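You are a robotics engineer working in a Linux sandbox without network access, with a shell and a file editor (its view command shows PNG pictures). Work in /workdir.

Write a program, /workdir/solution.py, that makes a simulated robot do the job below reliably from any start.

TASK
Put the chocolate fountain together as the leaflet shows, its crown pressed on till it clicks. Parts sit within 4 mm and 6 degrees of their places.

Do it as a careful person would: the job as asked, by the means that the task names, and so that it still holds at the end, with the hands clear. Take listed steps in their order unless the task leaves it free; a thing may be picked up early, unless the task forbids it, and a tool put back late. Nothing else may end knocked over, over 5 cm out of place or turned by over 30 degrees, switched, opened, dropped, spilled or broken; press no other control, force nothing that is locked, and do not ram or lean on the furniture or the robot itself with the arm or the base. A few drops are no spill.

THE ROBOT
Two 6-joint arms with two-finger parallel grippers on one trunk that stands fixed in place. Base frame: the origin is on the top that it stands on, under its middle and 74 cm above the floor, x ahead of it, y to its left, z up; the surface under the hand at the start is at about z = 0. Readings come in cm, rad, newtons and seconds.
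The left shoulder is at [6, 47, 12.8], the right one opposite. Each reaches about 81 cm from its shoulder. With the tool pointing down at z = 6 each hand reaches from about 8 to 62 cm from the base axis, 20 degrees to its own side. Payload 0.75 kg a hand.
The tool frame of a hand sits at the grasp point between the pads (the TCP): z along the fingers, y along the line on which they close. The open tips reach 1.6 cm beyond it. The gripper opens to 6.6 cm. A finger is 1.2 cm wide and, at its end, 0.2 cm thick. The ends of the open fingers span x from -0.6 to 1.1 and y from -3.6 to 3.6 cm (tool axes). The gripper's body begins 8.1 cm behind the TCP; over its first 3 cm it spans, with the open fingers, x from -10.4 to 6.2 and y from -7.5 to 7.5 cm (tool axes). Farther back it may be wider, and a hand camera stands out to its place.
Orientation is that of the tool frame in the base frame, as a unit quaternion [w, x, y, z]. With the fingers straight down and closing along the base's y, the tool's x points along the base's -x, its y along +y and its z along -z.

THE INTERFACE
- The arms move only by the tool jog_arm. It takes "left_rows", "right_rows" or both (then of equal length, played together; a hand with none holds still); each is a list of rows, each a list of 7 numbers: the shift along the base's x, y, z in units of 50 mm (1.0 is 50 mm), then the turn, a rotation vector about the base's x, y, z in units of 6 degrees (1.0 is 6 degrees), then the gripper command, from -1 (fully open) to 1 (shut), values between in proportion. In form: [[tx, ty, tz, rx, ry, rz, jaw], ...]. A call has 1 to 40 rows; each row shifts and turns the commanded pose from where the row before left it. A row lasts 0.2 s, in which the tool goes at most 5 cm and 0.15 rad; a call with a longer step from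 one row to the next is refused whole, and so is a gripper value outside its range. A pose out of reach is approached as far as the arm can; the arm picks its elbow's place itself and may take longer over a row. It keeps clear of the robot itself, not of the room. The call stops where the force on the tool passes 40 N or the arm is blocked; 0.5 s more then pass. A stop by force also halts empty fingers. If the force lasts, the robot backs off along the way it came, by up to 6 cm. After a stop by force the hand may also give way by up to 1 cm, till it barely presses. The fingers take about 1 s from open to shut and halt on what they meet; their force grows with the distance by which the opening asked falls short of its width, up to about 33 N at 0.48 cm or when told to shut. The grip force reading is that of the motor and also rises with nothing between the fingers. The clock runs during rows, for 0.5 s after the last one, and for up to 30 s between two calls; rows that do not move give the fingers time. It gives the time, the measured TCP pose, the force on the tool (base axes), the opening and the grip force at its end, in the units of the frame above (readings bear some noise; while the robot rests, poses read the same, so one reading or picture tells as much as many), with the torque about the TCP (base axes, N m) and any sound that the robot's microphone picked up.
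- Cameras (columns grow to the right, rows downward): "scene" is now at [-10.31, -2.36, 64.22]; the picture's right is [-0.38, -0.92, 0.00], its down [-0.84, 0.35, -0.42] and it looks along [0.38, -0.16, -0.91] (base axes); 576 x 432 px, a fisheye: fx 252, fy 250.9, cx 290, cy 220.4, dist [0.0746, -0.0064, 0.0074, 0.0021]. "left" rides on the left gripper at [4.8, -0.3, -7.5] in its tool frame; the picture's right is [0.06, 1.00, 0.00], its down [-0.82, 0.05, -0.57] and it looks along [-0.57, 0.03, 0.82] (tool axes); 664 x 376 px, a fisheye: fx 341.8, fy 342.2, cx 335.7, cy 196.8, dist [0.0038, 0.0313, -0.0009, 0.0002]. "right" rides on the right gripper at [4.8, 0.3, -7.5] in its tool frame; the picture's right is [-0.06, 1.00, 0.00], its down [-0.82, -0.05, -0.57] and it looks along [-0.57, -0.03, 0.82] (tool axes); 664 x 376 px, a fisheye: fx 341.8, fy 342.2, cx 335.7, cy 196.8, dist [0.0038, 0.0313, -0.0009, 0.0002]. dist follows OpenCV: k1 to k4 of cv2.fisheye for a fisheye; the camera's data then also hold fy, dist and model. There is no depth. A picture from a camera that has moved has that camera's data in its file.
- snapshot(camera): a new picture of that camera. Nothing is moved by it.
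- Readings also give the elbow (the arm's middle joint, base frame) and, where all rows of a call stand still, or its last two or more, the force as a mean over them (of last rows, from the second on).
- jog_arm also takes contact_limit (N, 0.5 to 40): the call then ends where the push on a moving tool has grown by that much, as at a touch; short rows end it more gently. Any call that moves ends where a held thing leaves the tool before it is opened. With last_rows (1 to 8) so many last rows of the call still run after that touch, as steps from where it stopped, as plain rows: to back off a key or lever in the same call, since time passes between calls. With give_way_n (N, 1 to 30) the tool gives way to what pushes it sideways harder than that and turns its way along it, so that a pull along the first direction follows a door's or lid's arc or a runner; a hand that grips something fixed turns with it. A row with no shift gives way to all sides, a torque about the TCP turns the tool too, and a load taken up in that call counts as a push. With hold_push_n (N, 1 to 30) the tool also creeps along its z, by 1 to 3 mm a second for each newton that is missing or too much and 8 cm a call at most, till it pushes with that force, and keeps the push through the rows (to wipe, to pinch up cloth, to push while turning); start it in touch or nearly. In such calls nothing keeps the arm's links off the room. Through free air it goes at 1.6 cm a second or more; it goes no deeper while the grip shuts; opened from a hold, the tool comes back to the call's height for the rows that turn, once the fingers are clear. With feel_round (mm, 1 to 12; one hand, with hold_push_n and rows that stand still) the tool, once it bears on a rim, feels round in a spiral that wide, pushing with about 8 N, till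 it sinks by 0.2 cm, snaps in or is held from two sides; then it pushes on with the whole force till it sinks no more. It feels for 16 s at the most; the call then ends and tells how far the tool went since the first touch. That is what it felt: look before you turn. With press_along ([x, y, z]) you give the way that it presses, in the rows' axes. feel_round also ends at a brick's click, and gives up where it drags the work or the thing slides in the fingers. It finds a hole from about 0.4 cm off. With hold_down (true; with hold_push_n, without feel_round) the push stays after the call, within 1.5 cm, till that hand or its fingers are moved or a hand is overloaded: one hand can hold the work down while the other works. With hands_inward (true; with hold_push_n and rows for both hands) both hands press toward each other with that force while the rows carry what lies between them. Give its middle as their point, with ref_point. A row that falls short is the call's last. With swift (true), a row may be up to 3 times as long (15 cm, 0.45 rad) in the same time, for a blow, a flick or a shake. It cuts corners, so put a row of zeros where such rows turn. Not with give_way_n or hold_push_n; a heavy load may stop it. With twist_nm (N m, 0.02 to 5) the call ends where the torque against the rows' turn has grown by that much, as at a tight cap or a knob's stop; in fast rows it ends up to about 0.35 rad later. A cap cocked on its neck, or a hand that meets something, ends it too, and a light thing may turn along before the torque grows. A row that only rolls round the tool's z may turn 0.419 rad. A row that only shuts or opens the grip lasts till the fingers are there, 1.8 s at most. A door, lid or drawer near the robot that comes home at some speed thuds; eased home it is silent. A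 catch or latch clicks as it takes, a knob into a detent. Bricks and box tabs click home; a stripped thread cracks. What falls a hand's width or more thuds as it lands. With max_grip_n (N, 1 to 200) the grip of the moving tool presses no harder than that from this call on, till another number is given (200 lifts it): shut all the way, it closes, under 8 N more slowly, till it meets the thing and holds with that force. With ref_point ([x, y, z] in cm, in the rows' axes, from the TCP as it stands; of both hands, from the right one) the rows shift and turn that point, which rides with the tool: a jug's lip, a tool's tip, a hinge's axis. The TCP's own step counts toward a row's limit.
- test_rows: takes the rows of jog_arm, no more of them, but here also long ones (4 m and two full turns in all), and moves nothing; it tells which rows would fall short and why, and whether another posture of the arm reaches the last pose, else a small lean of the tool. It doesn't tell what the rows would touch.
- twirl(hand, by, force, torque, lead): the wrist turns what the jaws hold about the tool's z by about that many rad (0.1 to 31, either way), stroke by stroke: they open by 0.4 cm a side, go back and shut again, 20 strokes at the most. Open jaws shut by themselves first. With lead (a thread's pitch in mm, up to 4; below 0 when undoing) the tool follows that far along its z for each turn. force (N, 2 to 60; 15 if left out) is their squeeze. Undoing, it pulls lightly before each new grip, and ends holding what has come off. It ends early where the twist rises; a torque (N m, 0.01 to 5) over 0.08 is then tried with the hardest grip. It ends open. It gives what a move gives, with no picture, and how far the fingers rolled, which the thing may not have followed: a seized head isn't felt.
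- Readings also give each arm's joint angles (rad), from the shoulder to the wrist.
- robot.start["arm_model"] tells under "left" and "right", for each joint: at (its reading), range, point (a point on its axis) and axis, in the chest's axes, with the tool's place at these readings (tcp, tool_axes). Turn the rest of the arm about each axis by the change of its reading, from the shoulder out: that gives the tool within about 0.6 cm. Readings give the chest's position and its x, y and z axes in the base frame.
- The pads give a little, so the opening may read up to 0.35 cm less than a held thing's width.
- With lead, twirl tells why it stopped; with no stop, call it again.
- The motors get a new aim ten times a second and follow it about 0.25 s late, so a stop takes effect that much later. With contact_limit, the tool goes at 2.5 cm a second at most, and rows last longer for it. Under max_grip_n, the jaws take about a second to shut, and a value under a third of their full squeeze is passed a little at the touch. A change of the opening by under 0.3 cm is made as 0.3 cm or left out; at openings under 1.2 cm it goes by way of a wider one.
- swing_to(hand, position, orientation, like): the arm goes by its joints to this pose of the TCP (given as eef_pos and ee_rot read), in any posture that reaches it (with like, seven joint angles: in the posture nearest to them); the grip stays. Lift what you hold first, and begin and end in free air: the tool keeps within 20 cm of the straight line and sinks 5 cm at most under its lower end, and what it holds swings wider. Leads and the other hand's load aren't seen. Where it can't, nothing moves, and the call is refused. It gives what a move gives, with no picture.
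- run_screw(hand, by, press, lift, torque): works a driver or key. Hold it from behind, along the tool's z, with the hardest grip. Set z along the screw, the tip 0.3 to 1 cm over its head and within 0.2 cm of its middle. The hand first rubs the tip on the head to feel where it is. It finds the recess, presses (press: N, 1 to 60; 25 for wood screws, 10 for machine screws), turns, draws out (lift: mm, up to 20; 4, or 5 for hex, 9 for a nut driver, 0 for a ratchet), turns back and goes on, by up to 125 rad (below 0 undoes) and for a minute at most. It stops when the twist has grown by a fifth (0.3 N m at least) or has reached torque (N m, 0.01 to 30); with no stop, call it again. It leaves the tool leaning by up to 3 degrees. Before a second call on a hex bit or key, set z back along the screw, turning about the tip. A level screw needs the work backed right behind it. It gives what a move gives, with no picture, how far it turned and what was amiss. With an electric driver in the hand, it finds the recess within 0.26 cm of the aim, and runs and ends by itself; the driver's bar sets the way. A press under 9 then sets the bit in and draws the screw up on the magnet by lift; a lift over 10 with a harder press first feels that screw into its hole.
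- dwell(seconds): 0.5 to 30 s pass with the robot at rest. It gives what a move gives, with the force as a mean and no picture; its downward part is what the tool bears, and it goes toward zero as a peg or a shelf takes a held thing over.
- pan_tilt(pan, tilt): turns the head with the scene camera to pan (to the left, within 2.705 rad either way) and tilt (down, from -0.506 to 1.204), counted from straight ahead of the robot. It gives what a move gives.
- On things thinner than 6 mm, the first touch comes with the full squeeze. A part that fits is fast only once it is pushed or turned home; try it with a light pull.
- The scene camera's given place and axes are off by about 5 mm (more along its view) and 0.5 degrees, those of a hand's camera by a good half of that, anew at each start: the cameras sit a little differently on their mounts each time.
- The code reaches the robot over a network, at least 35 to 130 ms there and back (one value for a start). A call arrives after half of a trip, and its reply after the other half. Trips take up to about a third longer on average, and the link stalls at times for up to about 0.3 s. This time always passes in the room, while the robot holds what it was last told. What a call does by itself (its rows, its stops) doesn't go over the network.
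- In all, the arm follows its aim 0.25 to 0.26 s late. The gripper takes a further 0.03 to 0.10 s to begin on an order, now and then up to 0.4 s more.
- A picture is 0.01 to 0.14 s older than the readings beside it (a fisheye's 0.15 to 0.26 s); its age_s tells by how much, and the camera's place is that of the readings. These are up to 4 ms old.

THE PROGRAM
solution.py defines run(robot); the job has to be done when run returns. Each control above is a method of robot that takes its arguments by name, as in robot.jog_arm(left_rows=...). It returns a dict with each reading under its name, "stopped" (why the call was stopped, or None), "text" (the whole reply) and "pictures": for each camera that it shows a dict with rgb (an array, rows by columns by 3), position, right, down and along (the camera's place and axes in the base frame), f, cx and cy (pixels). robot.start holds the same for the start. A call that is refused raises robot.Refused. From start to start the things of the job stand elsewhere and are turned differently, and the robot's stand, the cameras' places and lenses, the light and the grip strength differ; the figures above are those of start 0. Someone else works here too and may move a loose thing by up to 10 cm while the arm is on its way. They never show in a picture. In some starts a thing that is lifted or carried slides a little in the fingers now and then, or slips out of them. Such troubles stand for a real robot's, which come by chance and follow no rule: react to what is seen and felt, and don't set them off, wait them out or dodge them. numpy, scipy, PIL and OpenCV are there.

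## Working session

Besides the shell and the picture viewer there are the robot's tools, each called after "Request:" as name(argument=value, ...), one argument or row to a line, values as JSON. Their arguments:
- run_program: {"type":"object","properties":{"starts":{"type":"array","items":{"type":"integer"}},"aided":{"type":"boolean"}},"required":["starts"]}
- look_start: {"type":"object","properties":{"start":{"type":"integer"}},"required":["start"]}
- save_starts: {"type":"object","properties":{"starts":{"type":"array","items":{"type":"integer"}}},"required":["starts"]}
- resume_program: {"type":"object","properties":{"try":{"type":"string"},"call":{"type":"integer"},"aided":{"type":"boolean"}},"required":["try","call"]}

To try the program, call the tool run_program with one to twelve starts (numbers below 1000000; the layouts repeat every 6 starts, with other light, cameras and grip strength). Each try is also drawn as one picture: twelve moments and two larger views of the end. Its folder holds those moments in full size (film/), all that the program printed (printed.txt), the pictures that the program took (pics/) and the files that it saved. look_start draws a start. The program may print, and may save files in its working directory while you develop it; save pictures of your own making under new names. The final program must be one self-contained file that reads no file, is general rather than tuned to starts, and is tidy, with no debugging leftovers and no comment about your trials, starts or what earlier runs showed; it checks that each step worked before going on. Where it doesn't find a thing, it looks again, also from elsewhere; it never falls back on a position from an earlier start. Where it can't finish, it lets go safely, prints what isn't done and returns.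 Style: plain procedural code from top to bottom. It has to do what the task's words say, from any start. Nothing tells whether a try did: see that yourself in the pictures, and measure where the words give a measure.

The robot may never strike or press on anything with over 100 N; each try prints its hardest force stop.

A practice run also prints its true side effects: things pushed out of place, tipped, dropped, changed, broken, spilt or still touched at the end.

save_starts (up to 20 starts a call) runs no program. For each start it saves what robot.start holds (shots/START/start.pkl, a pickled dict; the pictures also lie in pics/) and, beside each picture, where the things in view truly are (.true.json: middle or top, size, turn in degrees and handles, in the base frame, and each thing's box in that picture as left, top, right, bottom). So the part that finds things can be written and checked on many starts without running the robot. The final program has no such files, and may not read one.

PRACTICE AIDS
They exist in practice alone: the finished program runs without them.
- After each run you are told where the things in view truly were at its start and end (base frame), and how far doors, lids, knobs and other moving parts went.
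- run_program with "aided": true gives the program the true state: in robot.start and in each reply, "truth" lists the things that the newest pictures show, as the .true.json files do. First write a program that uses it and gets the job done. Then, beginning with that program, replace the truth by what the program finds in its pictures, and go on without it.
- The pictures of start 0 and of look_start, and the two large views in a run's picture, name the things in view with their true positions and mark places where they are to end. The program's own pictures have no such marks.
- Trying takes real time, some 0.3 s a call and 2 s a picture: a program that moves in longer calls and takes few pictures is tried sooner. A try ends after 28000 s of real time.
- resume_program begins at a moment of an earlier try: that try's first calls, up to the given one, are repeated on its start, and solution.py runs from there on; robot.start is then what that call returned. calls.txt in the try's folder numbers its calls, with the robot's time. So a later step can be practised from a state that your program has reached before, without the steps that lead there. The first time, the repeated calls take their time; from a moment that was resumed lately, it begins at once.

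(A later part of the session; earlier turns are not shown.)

View /tmp/m.png

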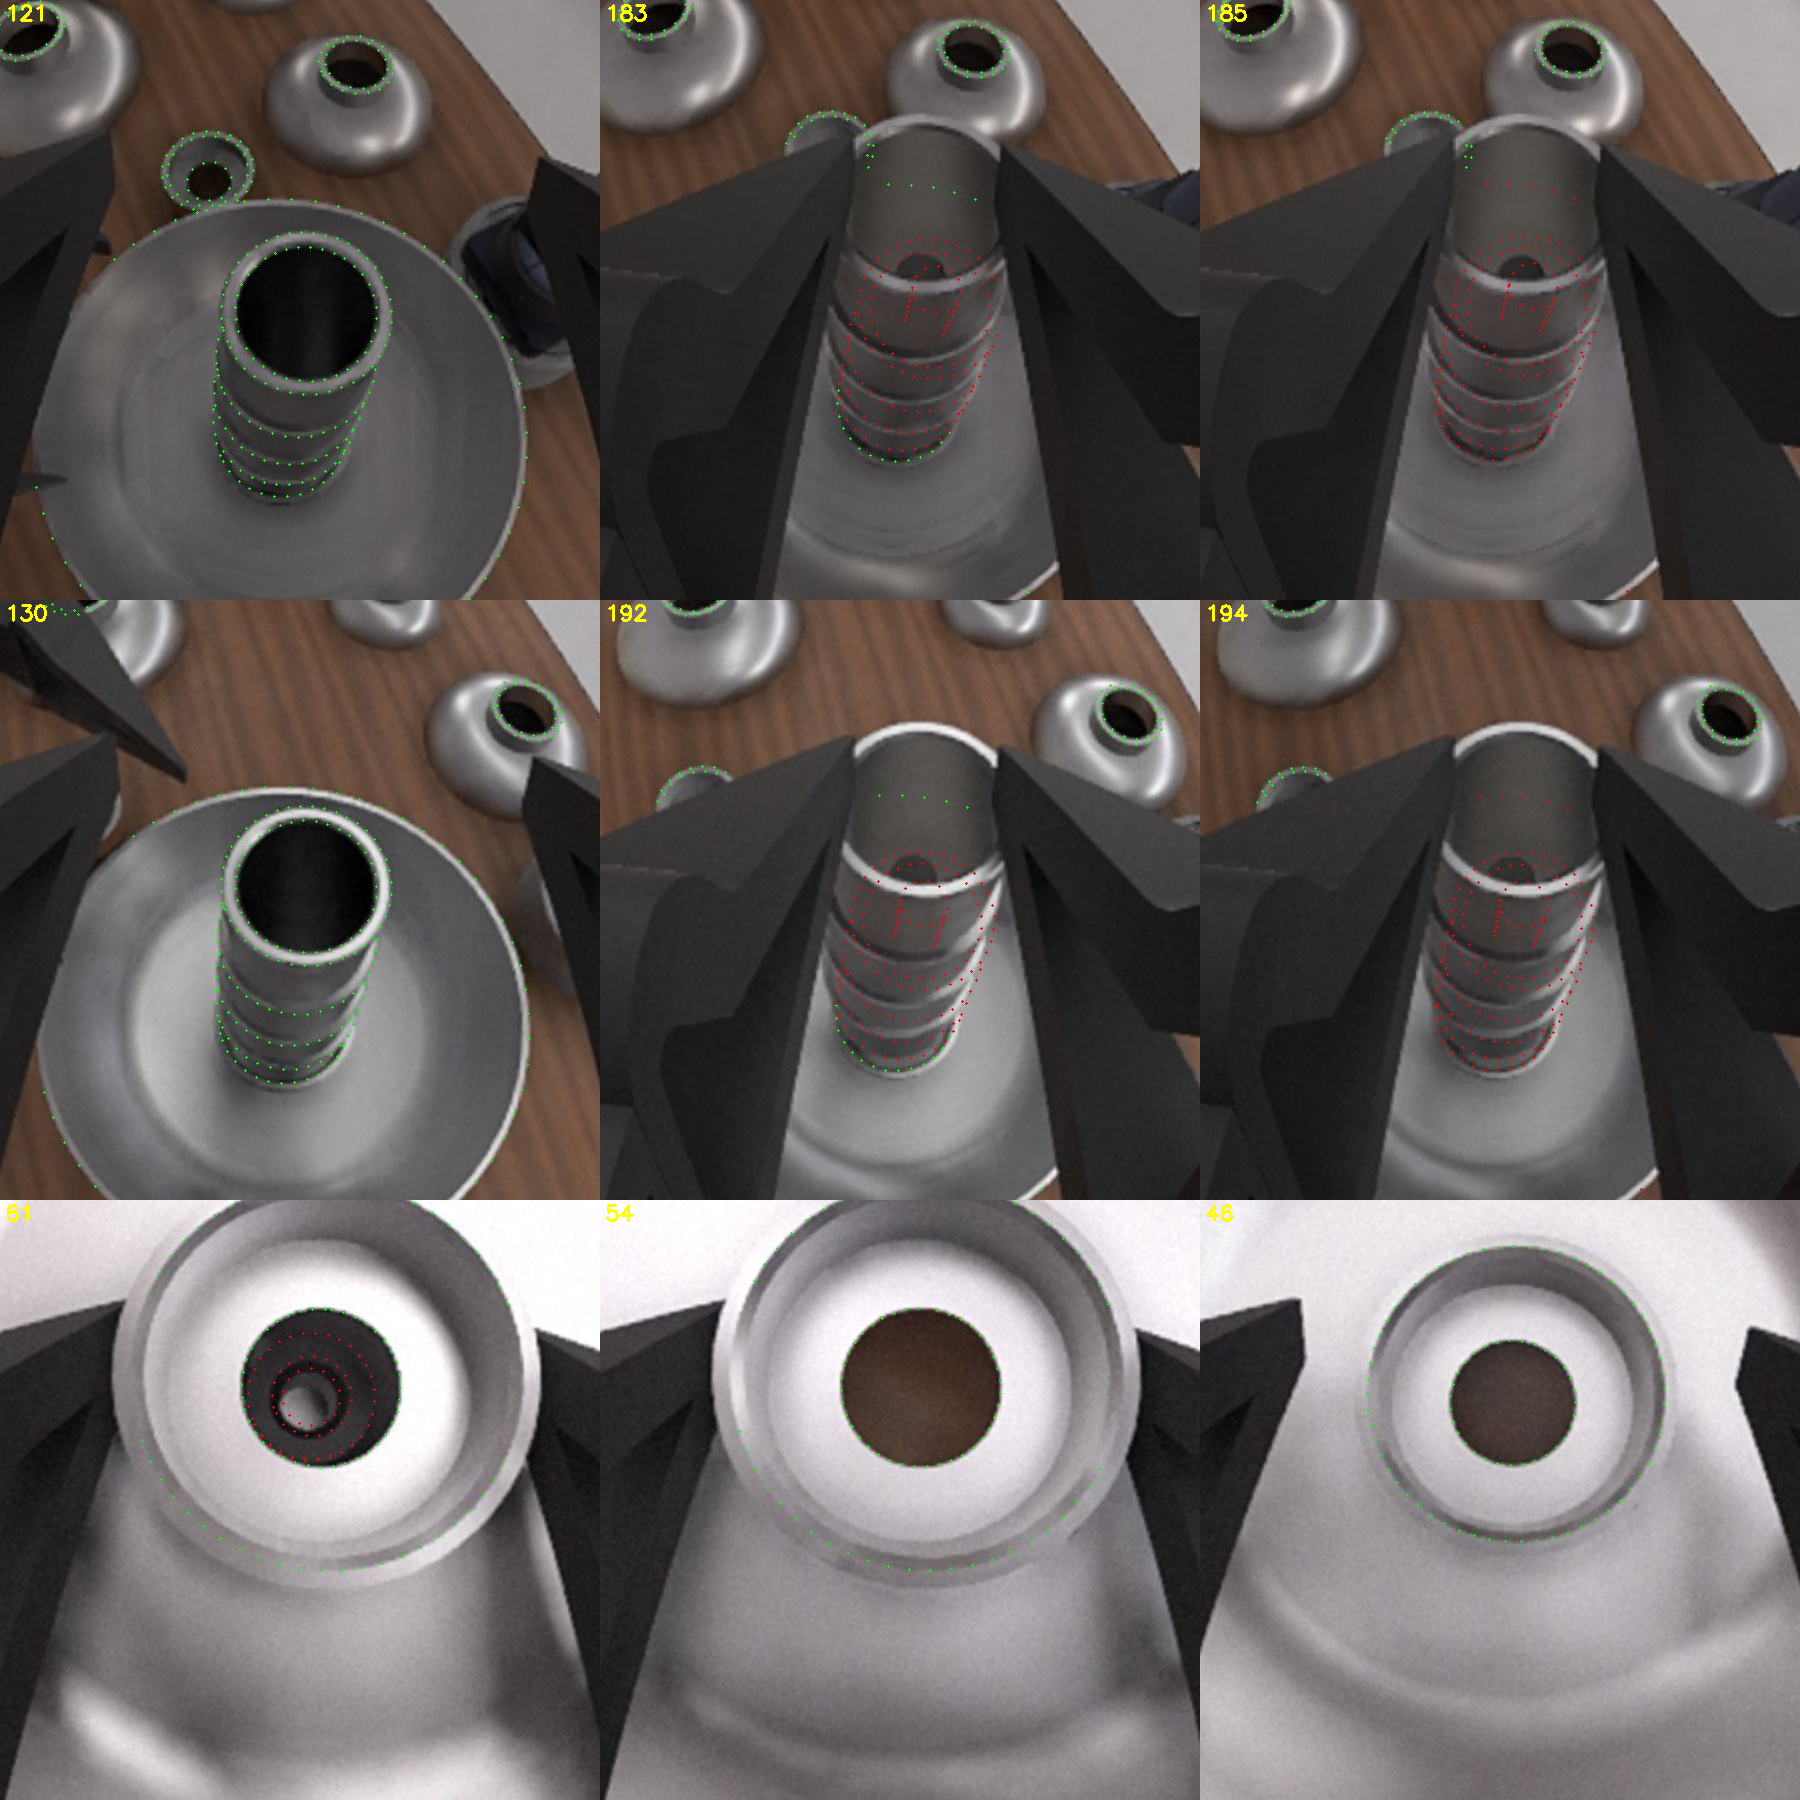

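```bash
cd /workdir/dev; wc -l src/*; cat src/a_head.py src/b_see.py
```

```text
  297 src/a_head.py
  247 src/b_see.py
  245 src/c_move.py
  174 src/d_find.py
  265 src/e_job.py
   67 src/z_dev.py
 1295 total
"""Puts the chocolate fountain together: basin, column, auger, large, medium and small tier, crown.

The parts are round, so their rims are fitted to the edges in the pictures. One Kalman filter holds
the poses of the parts together with the errors of the joints and of the cameras' mounts. All moves
are planned in true coordinates and turned into the motors' coordinates with that filter.
Lengths are in cm, poses are 4 x 4 matrices, and a part's origin is the middle of its underside.
"""
import contextlib
import itertools
import re
import time
from collections import namedtuple
from types import SimpleNamespace

import cv2
import numpy as np
from scipy.linalg import block_diag
from scipy.ndimage import map_coordinates
from scipy.spatial.transform import Rotation

DEG = np.pi / 180
HANDS = ("left", "right")
Step = namedtuple("Step", "grip width leans onto clear gates seat")

# solid: rings (bottom, top, inner radius, outer radius) that make up the part.
# rims: circles (radius, height, +1 if brighter inside and -1 if darker, 1 if it always shows well).
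# sides: cylinders (radius, bottom, top) that make its outline from the side.
SHAPES = {
    "base": dict(
        solid=[(0, 0.8, 0, 7.9), (0.8, 4, 0, 7.2), (4, 7, 0, 6.6), (7, 9.4, 0.75, 1.2)],
        rims=[(6.6, 7, 1, 1), (1.2, 9.4, -1, 0), (1.2, 7, -1, 0), (0.75, 9.4, -1, 0), (0.55, 9.2, 1, 0)]),
    "basin": dict(
        solid=[(0, 0.5, 1.24, 7), (0.4, 2.3, 2.5, 2.8), (0.3, 2.1, 6.8, 8.5), (1.9, 3.4, 8.3, 9.6)],
        rims=[(9.62, 3.4, 1, 1), (1.24, 0.4, -1, 1), (2.54, 2.4, -1, 0), (2.39, 0.4, 1, 0)]),
    "column": dict(
        solid=[(0, 6.1, 1.3, 2.35), (6.1, 9.9, 1.3, 2.1), (9.9, 13.3, 1.3, 1.85), (13.3, 16.5, 1.28, 1.58), (16.5, 16.65, 1.3, 1.55)],
        rims=[(1.57, 16.6, 1, 1), (1.31, 16.5, -1, 1), (1.84, 13.3, 1, 0), (2.08, 9.9, 1, 0), (2.34, 6.1, 1, 0)],
        sides=[(2.35, 0.8, 5.6), (2.1, 6.8, 9.5)]),
    "auger": dict(
        solid=[(0, 3.2, 0, 0.45), (3.2, 14.8, 0, 1.2), (14.8, 18.4, 0, 0.45)],
        rims=[(0.48, 18.4, 1, 1)],
        sides=[(0.48, 0.8, 2.6), (0.5, 2.8, 6.8), (0.5, 7, 11)]),
    "large tier": dict(
        solid=[(0, 1.6, 5.3, 7), (1.4, 3.1, 2.3, 5.5), (2.9, 4.6, 2.13, 2.5)],
        rims=[(2.12, 4.6, -1, 1), (2.49, 4.6, 1, 0)]),
    "medium tier": dict(
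        solid=[(0, 1.4, 4.3, 5.6), (1.2, 2.7, 2.05, 4.5), (2.5, 4.2, 1.87, 2.25)],
        rims=[(1.88, 4.2, -1, 1), (2.26, 4.2, 1, 0)]),
    "small tier": dict(
        solid=[(0, 1.2, 3.3, 4.3), (1, 2.3, 1.8, 3.5), (2.1, 3.8, 1.62, 2)],
        rims=[(1.62, 3.8, -1, 1), (2.01, 3.8, 1, 0)]),
    "crown": dict(
        solid=[(0, 1.2, 1.6, 2), (1.05, 1.45, 1.27, 2.45), (1.3, 2.7, 2.3, 2.6)],
        rims=[(2.6, 2.73, 1, 1), (1.285, 1.43, -1, 1), (2.28, 2.73, -1, 0)]),
}
SEARCH_ORDER = ("base", "basin", "large tier", "medium tier", "small tier", "column", "crown", "auger")
LEAST_SCORE = {"column": 0.45, "crown": 0.45, "basin": 0.5, "auger": 0.75}

# In the leaflet's order. grip: height on the part at which it is taken, width: its width there,
# leans: how the hand may lean, best first. The rest are heights of the part's origin over that of the
# part it goes onto: clear: above everything, gates: where it enters a close fit, seat: home.
STEPS = {
    "basin": Step(2.05, 5.6, (35, 25), "base", clear=11.5, gates=[9.4], seat=7),
    "column": Step(15.3, 3.16, (58, 50, 66), "basin", clear=4.7, gates=[2.4], seat=0.4),
    "auger": Step(18, 0.9, (55, 47, 63), "column", clear=19, gates=[16.6], seat=-0.4),
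    "large tier": Step(4.45, 5, (55, 51), "column", clear=19.5, gates=[13.7, 7], seat=3.4),
    "medium tier": Step(4.15, 4.5, (47, 53, 40), "column", clear=19.5, gates=[14, 10.8], seat=7.6),
    "small tier": Step(3.65, 4, (45, 50, 38), "column", clear=19.5, gates=[14.5], seat=11.4),
    "crown": Step(2.1, 5.2, (35, 42, 27), "column", clear=19, gates=[16.6], seat=15.5),
}
HOLDER = (0, 2.8, 0, 5.3)
AUGER_FOOT = 0.6
LEAFLET = (42, 19.3, 26.5)

# Outline of a finger as its hand's camera sees it, in the tool frame; y counts from its inner face.
FINGER = np.array([[-2.255, 0.488, -4.678], [-0.13, -0.079, 1.478], [0.796, 0.003, 1.696], [1.763, 2.008, -3.057]])
FULL_OPENING = 6.6
# Balls (x, y, z, radius) that cover a finger and the rest of the gripper, in the tool frame.
FINGER_BALLS = [(0.3, 0, 1, 0.6), (0, 0.6, -2, 1.6), (0, 1.2, -5, 2.8)]
HAND_BALLS = [(0, y, -8.8, 2.3) for y in (-6, -3, 0, 3, 6)] + [(0, 0, z, 3.4) for z in (-12, -16, -20)] + [
    (-8.7, -1, -11.8, 2.5), (-8.7, 1, -11.8, 2.5), (-6, 0, -12.8, 2.2), (5, -1, -8.6, 1.2), (5, 1, -8.6, 1.2)]
# The mast's foot and pole and the arms' feet, as bodies (see below).
ROBOT_BODIES = np.array([(0, 0, 0, 10, 0, 4.5, 0), (6, 47, 0, 14, 0, 5, 0), (6, -47, 0, 14, 0, 5, 0)]
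                        + [((10 - z) / 5, 0, z, z + 10, 0, 2.8, 0) for z in range(10, 60, 10)])
GRIP_POINT = np.array([0.25, 0, 0.6])
PARK = np.array([24, 50, 33])
# The first joint counts toward the robot's middle.
JOINT_LOW = np.array([-1.2, -1.7, 0.45, -2.9, 0.25, -3.0])
JOINT_HIGH = np.array([1.3, 1.17, 2.95, 2.9, 2.15, 3.0])
DEAD_BAND = np.array([0.28, 0.45, 0.35, 0.12, 0.05, 0.2]) * DEG
TRIAL_SHIFTS = np.array(list(itertools.product(np.linspace(-1, 1, 31) ** 3 * 0.4 + np.linspace(-0.4, 0.4, 31), repeat=3)))
JOINT_PLAY = np.array([0.2, 0.12, 0.12, 0.15, 0.15, 0.15]) * DEG


class Trouble(Exception):
    """A step that did not work."""


W = SimpleNamespace()


# ---------------------------------------------------------------- geometry

def turn(vector):
    return cv2.Rodrigues(np.asarray(vector, float))[0]


def turn_vector(matrix):
    return Rotation.from_matrix(matrix).as_rotvec()


def pose(position, rotation=None):
    result = np.eye(4)
    result[:3, 3] = position
    if rotation is not None:
        result[:3, :3] = rotation
    return result


def place(frame, points):
    return np.asarray(points, float) @ frame[:3, :3].T + frame[:3, 3]


def raised(frame, by):
    return pose([0, 0, by]) @ frame


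def length(vectors):
    return np.linalg.norm(vectors, axis=-1)


def attitude(heading, lean):
    """The fingers lean by `lean` degrees from straight down toward `heading`, the camera above them."""
    return turn([0, 0, heading * DEG]) @ turn([0, -lean * DEG, 0]) @ np.diag([1.0, -1, -1])


def angle_between(one, another):
    return length(turn_vector(one[:3, :3] @ another[:3, :3].T)) / DEG


def heading_of(frame):
    return np.arctan2(frame[0, 1], -frame[1, 1]) / DEG % 360


def side(hand):
    return 1 if hand == "left" else -1


def other(hand):
    return HANDS[hand == "left"]


def shoulder(hand):
    return np.array([6, 47 * side(hand), 12.8])


def forward(hand, q):
    """The tool's pose and the elbow's place for six joint angles."""
    upper = turn([0, 0, q[0]]) @ turn([0, q[1], 0])
    fore = upper @ turn([0, q[2], 0])
    tool = fore @ turn([0, 0, q[3]]) @ turn([0, q[4], 0]) @ turn([0, 0, q[5]])
    elbow = shoulder(hand) + upper @ [6, 0, 30]
    return pose(elbow + 30 * fore[:, 2] + 20 * tool[:, 2], tool), elbow


def inverse(hand, tool):
    """Joint angles, elbow up, for a pose of the tool; beyond its reach the arm is stretched."""
    wrist = tool[:3, 3] - 20 * tool[:3, 2] - shoulder(hand)
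    reach, upper, crook = length(wrist), np.hypot(6, 30), np.arctan2(6, 30)
    q0 = np.arctan2(wrist[1], wrist[0])
    q1 = (np.arctan2(length(wrist[:2]), wrist[2]) - crook
          - np.arccos(np.clip((upper ** 2 + reach ** 2 - 900) / (2 * upper * reach), -1, 1)))
    q2 = np.pi + crook - np.arccos(np.clip((upper ** 2 + 900 - reach ** 2) / (60 * upper), -1, 1))
    rest = (turn([0, 0, q0]) @ turn([0, q1 + q2, 0])).T @ tool[:3, :3]
    return np.array([q0, q1, q2, np.arctan2(rest[1, 2], rest[0, 2]),
                     np.arccos(np.clip(rest[2, 2], -1, 1)), np.arctan2(rest[2, 1], -rest[2, 0])])


# ---------------------------------------------------------------- the filter's state

def read_pose(hand):
    w, x, y, z = W.read[hand + "_ee_rot"]
    return pose(W.read[hand + "_eef_pos"], Rotation.from_quat([x, y, z, w]).as_matrix())


def given_pose(picture):
    u, _, vt = np.linalg.svd(np.array([picture["right"], picture["down"], picture["along"]], float).T)
    return pose(picture["position"], u @ vt)


def note(reply):
    W.read = reply
    W.clicked |= bool(re.search("heard:.*(snap|click)", reply.get("text", "")))
    W.joints = {hand: inverse(hand, read_pose(hand)) for hand in HANDS}
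    return reply


def begin(robot):
    W.robot, W.clicked = robot, False
    note(robot.start)
    spreads = {"scene": [0.6 * DEG] * 3 + [0.6] * 3}
    for hand in HANDS:
        spreads[hand] = [0.3 * DEG] * 3 + [0.3] * 3
        spreads[hand, "offset"] = np.array([2.5, 1.5, 1.5, 4, 3, 3]) * DEG
        spreads[hand, "play"] = JOINT_PLAY
    for name in SHAPES:
        spreads[name] = np.ones(5)
    ends = np.cumsum([len(spread) for spread in spreads.values()])
    W.at = {key: np.arange(end - len(spreads[key]), end) for key, end in zip(spreads, ends)}
    W.x = np.zeros(ends[-1])
    W.cov = np.diag(np.concatenate(list(spreads.values())) ** 2)
    W.mount = {hand: np.linalg.inv(read_pose(hand)) @ given_pose(robot.start["pictures"][hand]) for hand in HANDS}
    W.seen_joints = dict(W.joints)
    W.jaw = {hand: -1.0 for hand in HANDS}
    W.lag = {hand: np.zeros(6) for hand in HANDS}
    W.known, W.built, W.held, W.furniture, W.tried = set(), [], {}, {}, []


def loaded(hand):
    return any(holder == hand for holder, _ in W.held.values())


def joint_error(hand, x):
    return x[W.at[hand, "offset"]] + x[W.at[hand, "play"]]


def hand_pose(hand, x=None):
    return forward(hand, W.joints[hand] + joint_error(hand, W.x if x is None else x))[0]


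def camera_pose(view, x):
    error = x[W.at[view.camera]]
    nominal = given_pose(view.picture) if view.camera == "scene" else hand_pose(view.camera, x) @ W.mount[view.camera]
    return nominal @ pose(error[3:], turn(error[:3]))


def part_pose(name, x=None):
    """A held part's state counts from where it was gripped, with y along the fingers' closing line,
    and a fitted part's state from its place on the base."""
    state = (W.x if x is None else x)[W.at[name]]
    own = pose(state[:3], turn([state[3], state[4], 0]))
    if name in W.held:
        hand, frame = W.held[name]
        return hand_pose(hand, x) @ frame @ own @ pose([0, 0, -STEPS[name].grip])
    if name in W.built[1:]:
        return part_pose("base", x) @ raised(own, home(name))
    return own


def home(name):
    """The height of a part's place."""
    return STEPS[name].seat + home(STEPS[name].onto) if name in STEPS else 0


def spot(name):
    return part_pose(name)[:3, 3]


def footprint(name):
    return max(ring[3] for ring in SHAPES[name]["solid"])


def tilt_of(name):
    return np.arccos(min(1, part_pose(name)[2, 2])) / DEG


def set_part(name, position, across, up, tilt, axis=(0, 0, 1)):
    """Starts a part's estimate anew, with these spreads (cm, cm, degrees)."""
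    at = W.at[name]
    W.x[at] = [*position, -np.arcsin(axis[1]), np.arcsin(axis[0])]
    W.cov[at, :] = W.cov[:, at] = 0
    W.cov[at, at] = np.array([across, across, up, tilt * DEG, tilt * DEG]) ** 2
    W.known.add(name)


def loosen(name, across, up, tilt):
    at = W.at[name]
    W.cov[at, at] += np.array([across, across, up, tilt * DEG, tilt * DEG]) ** 2


def loosen_load(name, amount):
    """A held part slides and swivels mostly in the plane of the pads."""
    W.cov[W.at[name], W.at[name]] += (amount * np.array([0.1, 0.03, 0.15, 0.4 * DEG, 1.5 * DEG])) ** 2


def age_play():
    """The play in the joints is known the less, the farther they have moved since the last picture."""
    for hand in HANDS:
        keep = 0.95 * np.exp(-np.abs(W.joints[hand] - W.seen_joints[hand]).sum() / 0.6)
        at = W.at[hand, "play"]
        W.x[at] *= keep
        W.cov[at, :] *= keep
        W.cov[:, at] *= keep
        W.cov[at, at] += (1 - keep ** 2) * JOINT_PLAY ** 2
    W.seen_joints = dict(W.joints)


# ---------------------------------------------------------------- seeing

def project(picture, camera, points):
    local = (points - camera[:3, 3]) @ camera[:3, :3]
    off_axis = length(local[..., :2]) + 1e-12
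    angle = np.arctan2(off_axis, local[..., 2])
    bent = angle * np.polyval([*picture["dist"][::-1], 1], angle ** 2) / off_axis
    return local[..., :2] * bent[..., None] * [picture["f"], picture["fy"]] + [picture["cx"], picture["cy"]]


def sample(image, pixels):
    return map_coordinates(image, [pixels[..., 1], pixels[..., 0]], order=1, mode="nearest")


def layers(grey, lift):
    """A grey picture and its slopes; `lift` is the most by which these count more in dark places."""
    soft = cv2.GaussianBlur(grey, (0, 0), 1.3)
    gain = np.clip(100 / (soft + 10), 1, lift)
    slope = np.dstack([cv2.Sobel(soft, cv2.CV_32F, *way) * gain / 8 for way in ((1, 0), (0, 1))])
    return dict(grey=cv2.GaussianBlur(grey, (0, 0), 0.7), slope=slope, gain=gain)


def against(view, backdrop):
    """What has come into a view since its backdrop was taken from the same place, bright on dark."""
    now, before = (cv2.GaussianBlur(one.picture["rgb"].astype(np.float32), (0, 0), 0.6) + 1 for one in (view, backdrop))
    change = length(now - before * np.median(now / before, axis=(0, 1)))
    return SimpleNamespace(**{**vars(view), **layers(change * 110 / now.mean(), 1.5), "outline": True})


def take_view(camera):
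    time.sleep(0.2)
    picture = W.robot.snapshot(camera=camera)["pictures"][camera]
    age_play()
    grey = picture["rgb"].astype(np.float32).mean(axis=2)
    view = SimpleNamespace(camera=camera, picture=picture, outline=False, **layers(grey * 110 / np.clip(grey.mean(), 60, 160), 3))
    view.blocked = np.zeros(grey.shape, np.uint8)
    if camera != "scene":
        for sign in (-1, 1):
            corners = finger_corners(camera, sign)
            corners[0] += 0.1 * (corners[0] - corners[1])
            corners[3] += 0.1 * (corners[2] - corners[3])
            outline = project(picture, camera_pose(view, W.x), place(hand_pose(camera), corners))
            far = [[2000 * sign, outline[3, 1]], [2000 * sign, 2000], [outline[0, 0], 2000]]
            cv2.fillPoly(view.blocked, [np.vstack([outline, far]).round().astype(np.int32)], 1)
        view.blocked = cv2.dilate(view.blocked, np.ones((9, 9), np.uint8))
    return view


def finger_corners(hand, sign):
    return (FINGER + [0, W.read[hand + "_opening"] / 2, 0]) * [1, sign, 1]


def hidden(points, eye, names):
    """Which of the points lie behind one of these parts, seen from `eye`."""
    result = np.zeros(len(points), bool)
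    for name in names:
        back = np.linalg.inv(part_pose(name))
        start = place(back, points)
        ray = place(back, eye) - start
        ray[np.abs(ray[:, 2]) < 1e-6, 2] = 1e-6
        nearest = -(start[:, :2] * ray[:, :2]).sum(axis=1) / (length(ray[:, :2]) ** 2 + 1e-9)
        for low, high, inner, outer in SHAPES[name]["solid"]:
            ends = np.sort(np.clip((np.array([[low + 0.05], [high - 0.05]]) - start[:, 2]) / ray[:, 2], 0, 1), axis=0)
            first, last, least = (length(start[:, :2] + s[:, None] * ray[:, :2]) for s in (*ends, np.clip(nearest, *ends)))
            result |= (ends[1] > ends[0]) & (np.maximum(first, last) > inner + 0.04) & (least < outer - 0.04)
    return result


def part_lines(view, name, eye):
    """Yields a part's edges in its own frame: points, tangents, outward directions, the brighter side,
    whether the edge always shows, and by how much its radius may seem off."""
    shape = SHAPES[name]
    for radius, height, sign, sure in [] if view.outline else shape["rims"]:
        count = int(np.clip(2 * radius * view.picture["f"] / length(eye - [0, 0, height]), 16, 120))
        angle = np.arange(count) * 2 * np.pi / count
        out = np.stack([np.cos(angle), np.sin(angle), 0 * angle], axis=1)
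        yield radius * out + [0, 0, height], np.cross([0, 0, 1], out), out, sign, sure, 0.012 if sure else 0.04
    sides = shape["sides"] if view.outline else []
    if name == "auger" and not view.outline:
        # Its plain upper end and, seen from high above, the flights as one cylinder.
        sides = [(0.48, 15.6, 18.3)] + [(1.17, 4, 14)] * bool(length(eye[:2]) < 0.45 * (eye[2] - 9))
    for radius, low, high in sides:
        if length(eye[:2]) > 1.2 * radius:
            angle = np.arctan2(eye[1], eye[0]) + np.arccos(radius / length(eye[:2])) * np.repeat([-1, 1], 14)
            out, up = np.stack([np.cos(angle), np.sin(angle), 0 * angle], axis=1), np.tile([0, 0, 1.0], (28, 1))
            yield radius * out + np.tile(np.linspace(low, high, 14), 2)[:, None] * up, up, out, 1, 1, 0.06


def finger_lines(hand):
    for sign in (-1, 1):
        corners = finger_corners(hand, sign)
        for k, count in enumerate((30, 5, 25)):
            along = np.tile(corners[k + 1] - corners[k], (count, 1))
            share = np.linspace(0.25, 0.75, count) if k == 1 else np.linspace(0.05, 0.95, count)
            out = np.tile([0.5 * k, -sign * (k < 2), k / 2], (count, 1))
            yield corners[k] + share[:, None] * along, along, out, -1, 1, 0.012


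def frame_of(view, name, x):
    return hand_pose(view.camera, x) if name == "fingers" else part_pose(name, x)


def expected_edges(view, name, x):
    """The points of a part's (or the fingers') edges that should show in the picture, or None."""
    camera, frame = camera_pose(view, x), frame_of(view, name, x)
    eye = place(np.linalg.inv(frame), camera[:3, 3])
    lines = list(finger_lines(view.camera) if name == "fingers" else part_lines(view, name, eye))
    points, along, out = (np.vstack([line[k] for line in lines]) for k in range(3))
    line = np.repeat(np.arange(len(lines)), [len(one[0]) for one in lines])
    sign, sure, doubt = (np.array([one[k] for one in lines])[line] for k in (3, 4, 5))
    pixels, ahead, outside = (project(view.picture, camera, place(frame, points + 0.01 * step)) for step in (0, along, out))
    normal = (ahead - pixels)[:, ::-1] * [1, -1]
    normal *= np.sign(((outside - pixels) * normal).sum(axis=1))[:, None] / (length(normal)[:, None] + 1e-12)
    keep = ((pixels > 4) & (pixels < np.array(view.grey.shape[::-1]) - 5)).all(axis=1)
    if name != "fingers":
        keep[keep] = view.blocked[pixels[keep, 1].astype(int), pixels[keep, 0].astype(int)] == 0
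        keep[keep] = ~hidden(place(frame, points[keep]), camera[:3, 3], W.known - {view.outline and name})
        keep &= (name != "auger") | (place(frame, points)[:, 2] > HOLDER[1] + 0.5)
    if keep.sum() < 10:
        return None
    scale = view.picture["f"] / length(eye - points[keep]).mean()
    # From close by, the steel mirrors so much that an edge's darker side may be the brighter one.
    flipped = 0.6 if scale > 18 and name not in ("fingers", "auger") and not view.outline else -1
    return SimpleNamespace(name=name, points=points[keep], normal=normal[keep], line=line[keep], sign=sign[keep],
                           sure=sure[keep] > 0, doubt=np.hypot(0.25, scale * doubt[keep]), flipped=flipped)


def pixels_and_slopes(view, edges, x):
    """Where the edge points fall in the picture, and how that changes with the state."""
    def pixels(state):
        return project(view.picture, camera_pose(view, state), place(frame_of(view, edges.name, state), edges.points))
    keys = {view.camera} | ({edges.name} & set(SHAPES))
    keys |= {"base"} if edges.name in W.built else set()
    for hand in HANDS:
        holds = edges.name == "fingers" and view.camera == hand or W.held.get(edges.name, [None])[0] == hand
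        if holds != (view.camera == hand):
            keys |= {(hand, "offset"), (hand, "play")}
    here = pixels(x)
    slopes = np.zeros((*here.shape, len(x)))
    for k in np.concatenate([W.at[key] for key in keys]):
        slopes[..., k] = (pixels(x + 1e-5 * np.eye(len(x))[k]) - here) / 1e-5
    return here, slopes


def seek(view, name, x, root):
    """Searches a part along the three ways in which its picture is least certain.

    The state is x plus root times unit noise. Gives the narrowed x and root, or None if it isn't there."""
    edges = expected_edges(view, name, x)
    if edges is None:
        return None
    pixels, slopes = pixels_and_slopes(view, edges, x)
    moves = slopes @ root
    _, sizes, ways = np.linalg.svd(np.einsum("nk,nkj->nj", edges.normal, moves), full_matrices=False)
    ways, sizes = ways[:3], sizes[:3] / np.sqrt(len(pixels))
    steps = np.maximum(0.8 / np.maximum(sizes, 1e-3), 0.1)
    grid = np.array(list(itertools.product(*(step * np.arange(-int(3.6 / step), int(3.6 / step) + 1) for step in steps))))
    grid = grid[length(grid) < 4.2]
    every = slice(None, None, 1 + len(pixels) // 120)
    shifts, weight = (moves @ ways.T)[every], np.where(edges.sure, 1, 0.4)[every]
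    inward = (-edges.normal * edges.sign[:, None])[every]
    scores = []
    for chunk in np.array_split(grid, 1 + len(grid) // 4000):
        where = np.rint(pixels[every] + np.einsum("nkj,gj->gnk", shifts, chunk)).astype(int)
        u, v = (np.clip(where[..., k], 0, view.grey.shape[1 - k] - 1) for k in (0, 1))
        slope = view.slope[v, u]
        match = np.tanh((slope * inward).sum(axis=2) / 8) * (slope * inward).sum(axis=2) ** 2 / (length(slope) ** 2 + 1)
        scores.append(np.maximum(match, -edges.flipped * match) @ weight / weight.sum())
    scores = np.concatenate(scores)
    best = np.argmax(scores - 0.004 * length(grid) ** 2)
    if scores[best] < 0.2:
        return None
    shrink = 1 - np.minimum(1, steps)
    return x + root @ ways.T @ grid[best], root - (root @ ways.T * shrink) @ ways


def nearest_edge(view, edges, pixels, reach):
    """How far along its normal each point is from the strongest edge near it, and whether there is one."""
    along = np.arange(-reach - 1, reach + 1.01, 0.5)
    grey = sample(view.grey, pixels[:, None] + along[:, None] * edges.normal[:, None])
    drop, along = (grey[:, :-2] - grey[:, 2:]) * edges.sign[:, None], along[1:-1]
    drop = np.maximum(drop, -edges.flipped * drop)
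    peak = np.clip((drop * np.exp(-0.5 * (along / reach) ** 2)).argmax(axis=1), 1, len(along) - 2)
    before, top, after = (drop[np.arange(len(peak)), peak + k] for k in (-1, 0, 1))
    fine = np.clip(0.5 * (before - after) / np.minimum(before - 2 * top + after, -1e-6), -1, 1)
    return along[peak] + 0.5 * fine, top * sample(view.gain, pixels) > 6


def fit_edges(view, names, x, root):
    """Pulls the state onto the picture's edges. Gives it, its covariance and each part's share of matched points."""
    size = len(x)
    noise = np.linalg.solve(root, x - W.x)
    for reach in (4, 4, 3, 3, 2, 1.5):
        x = W.x + root @ noise
        found = []
        for edges in filter(None, (expected_edges(view, name, x) for name in names)):
            pixels, slopes = pixels_and_slopes(view, edges, x)
            found.append((edges, np.einsum("nk,nkj->nj", edges.normal, slopes) @ root, *nearest_edge(view, edges, pixels, reach)))
        if not found:
            return W.x, W.cov, {}
        # Each line may be off as a whole, by blur, light or its model: three more unknowns for each.
        biases = []
        for edges, *_ in found:
            modes = np.column_stack([edges.doubt, 0.12 * edges.normal])
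            biases.append(np.hstack([modes * (edges.line == line)[:, None] for line in np.unique(edges.line)]))
        slopes = np.hstack([np.vstack([one[1] for one in found]), block_diag(*biases)])
        gaps, shows = (np.concatenate([one[k] for one in found]) for k in (2, 3))
        step = np.zeros(slopes.shape[1])
        for _ in range(6):
            weight = shows / (1 + ((gaps - slopes @ step) / (0.3 * reach)) ** 2) / 0.35 ** 2
            information = slopes.T @ (slopes * weight[:, None]) + np.eye(len(step))
            step = np.linalg.solve(information, slopes.T @ (weight * gaps) - np.pad(noise, (0, len(step) - size)))
        noise = noise + step[:size]
    matched = np.split(shows & (np.abs(gaps - slopes @ step) < 0.7), np.cumsum([len(one[2]) for one in found])[:-1])
    shares = {edges.name: np.average(good, weights=np.where(edges.sure, 1, 0.15)) - 0.25 * (edges.flipped > 0)
              for (edges, *_), good in zip(found, matched)}
    return W.x + root @ noise, root @ np.linalg.inv(information)[:size, :size] @ root.T, shares


def update(view, first=(), fingers=False, only=False):
    """Corrects the state from a picture. Gives the names of the parts that it shows where they are expected."""
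    root = np.linalg.cholesky(W.cov + 1e-12 * np.eye(len(W.x)))
    usable = W.known - ({"auger"} if view.camera == "scene" else set())
    usable -= {name for name in W.built if "tier" in name and name not in first}
    usable -= {name for name, (hand, _) in W.held.items() if hand != view.camera and not view.outline}
    names = ["fingers"] * fingers + [name for name in dict.fromkeys([*first, *SHAPES]) if name in usable][:1 if only else None]
    x, narrowed, seen = W.x, root, []
    for name in names:
        result = seek(view, name, x, narrowed)
        if result:
            x, narrowed = result
            seen.append(name)
    while seen:
        fitted, cov, shares = fit_edges(view, seen, x, root)
        good = [name for name in seen if shares.get(name, 0) > 0.42]
        if good == seen:
            W.x, W.cov = fitted, cov
            break
        seen = good
    dev_view(view, first, seen, names)  #dev
    return seen


def look(camera, *first, fingers=False):
    return update(take_view(camera), first, fingers)
```

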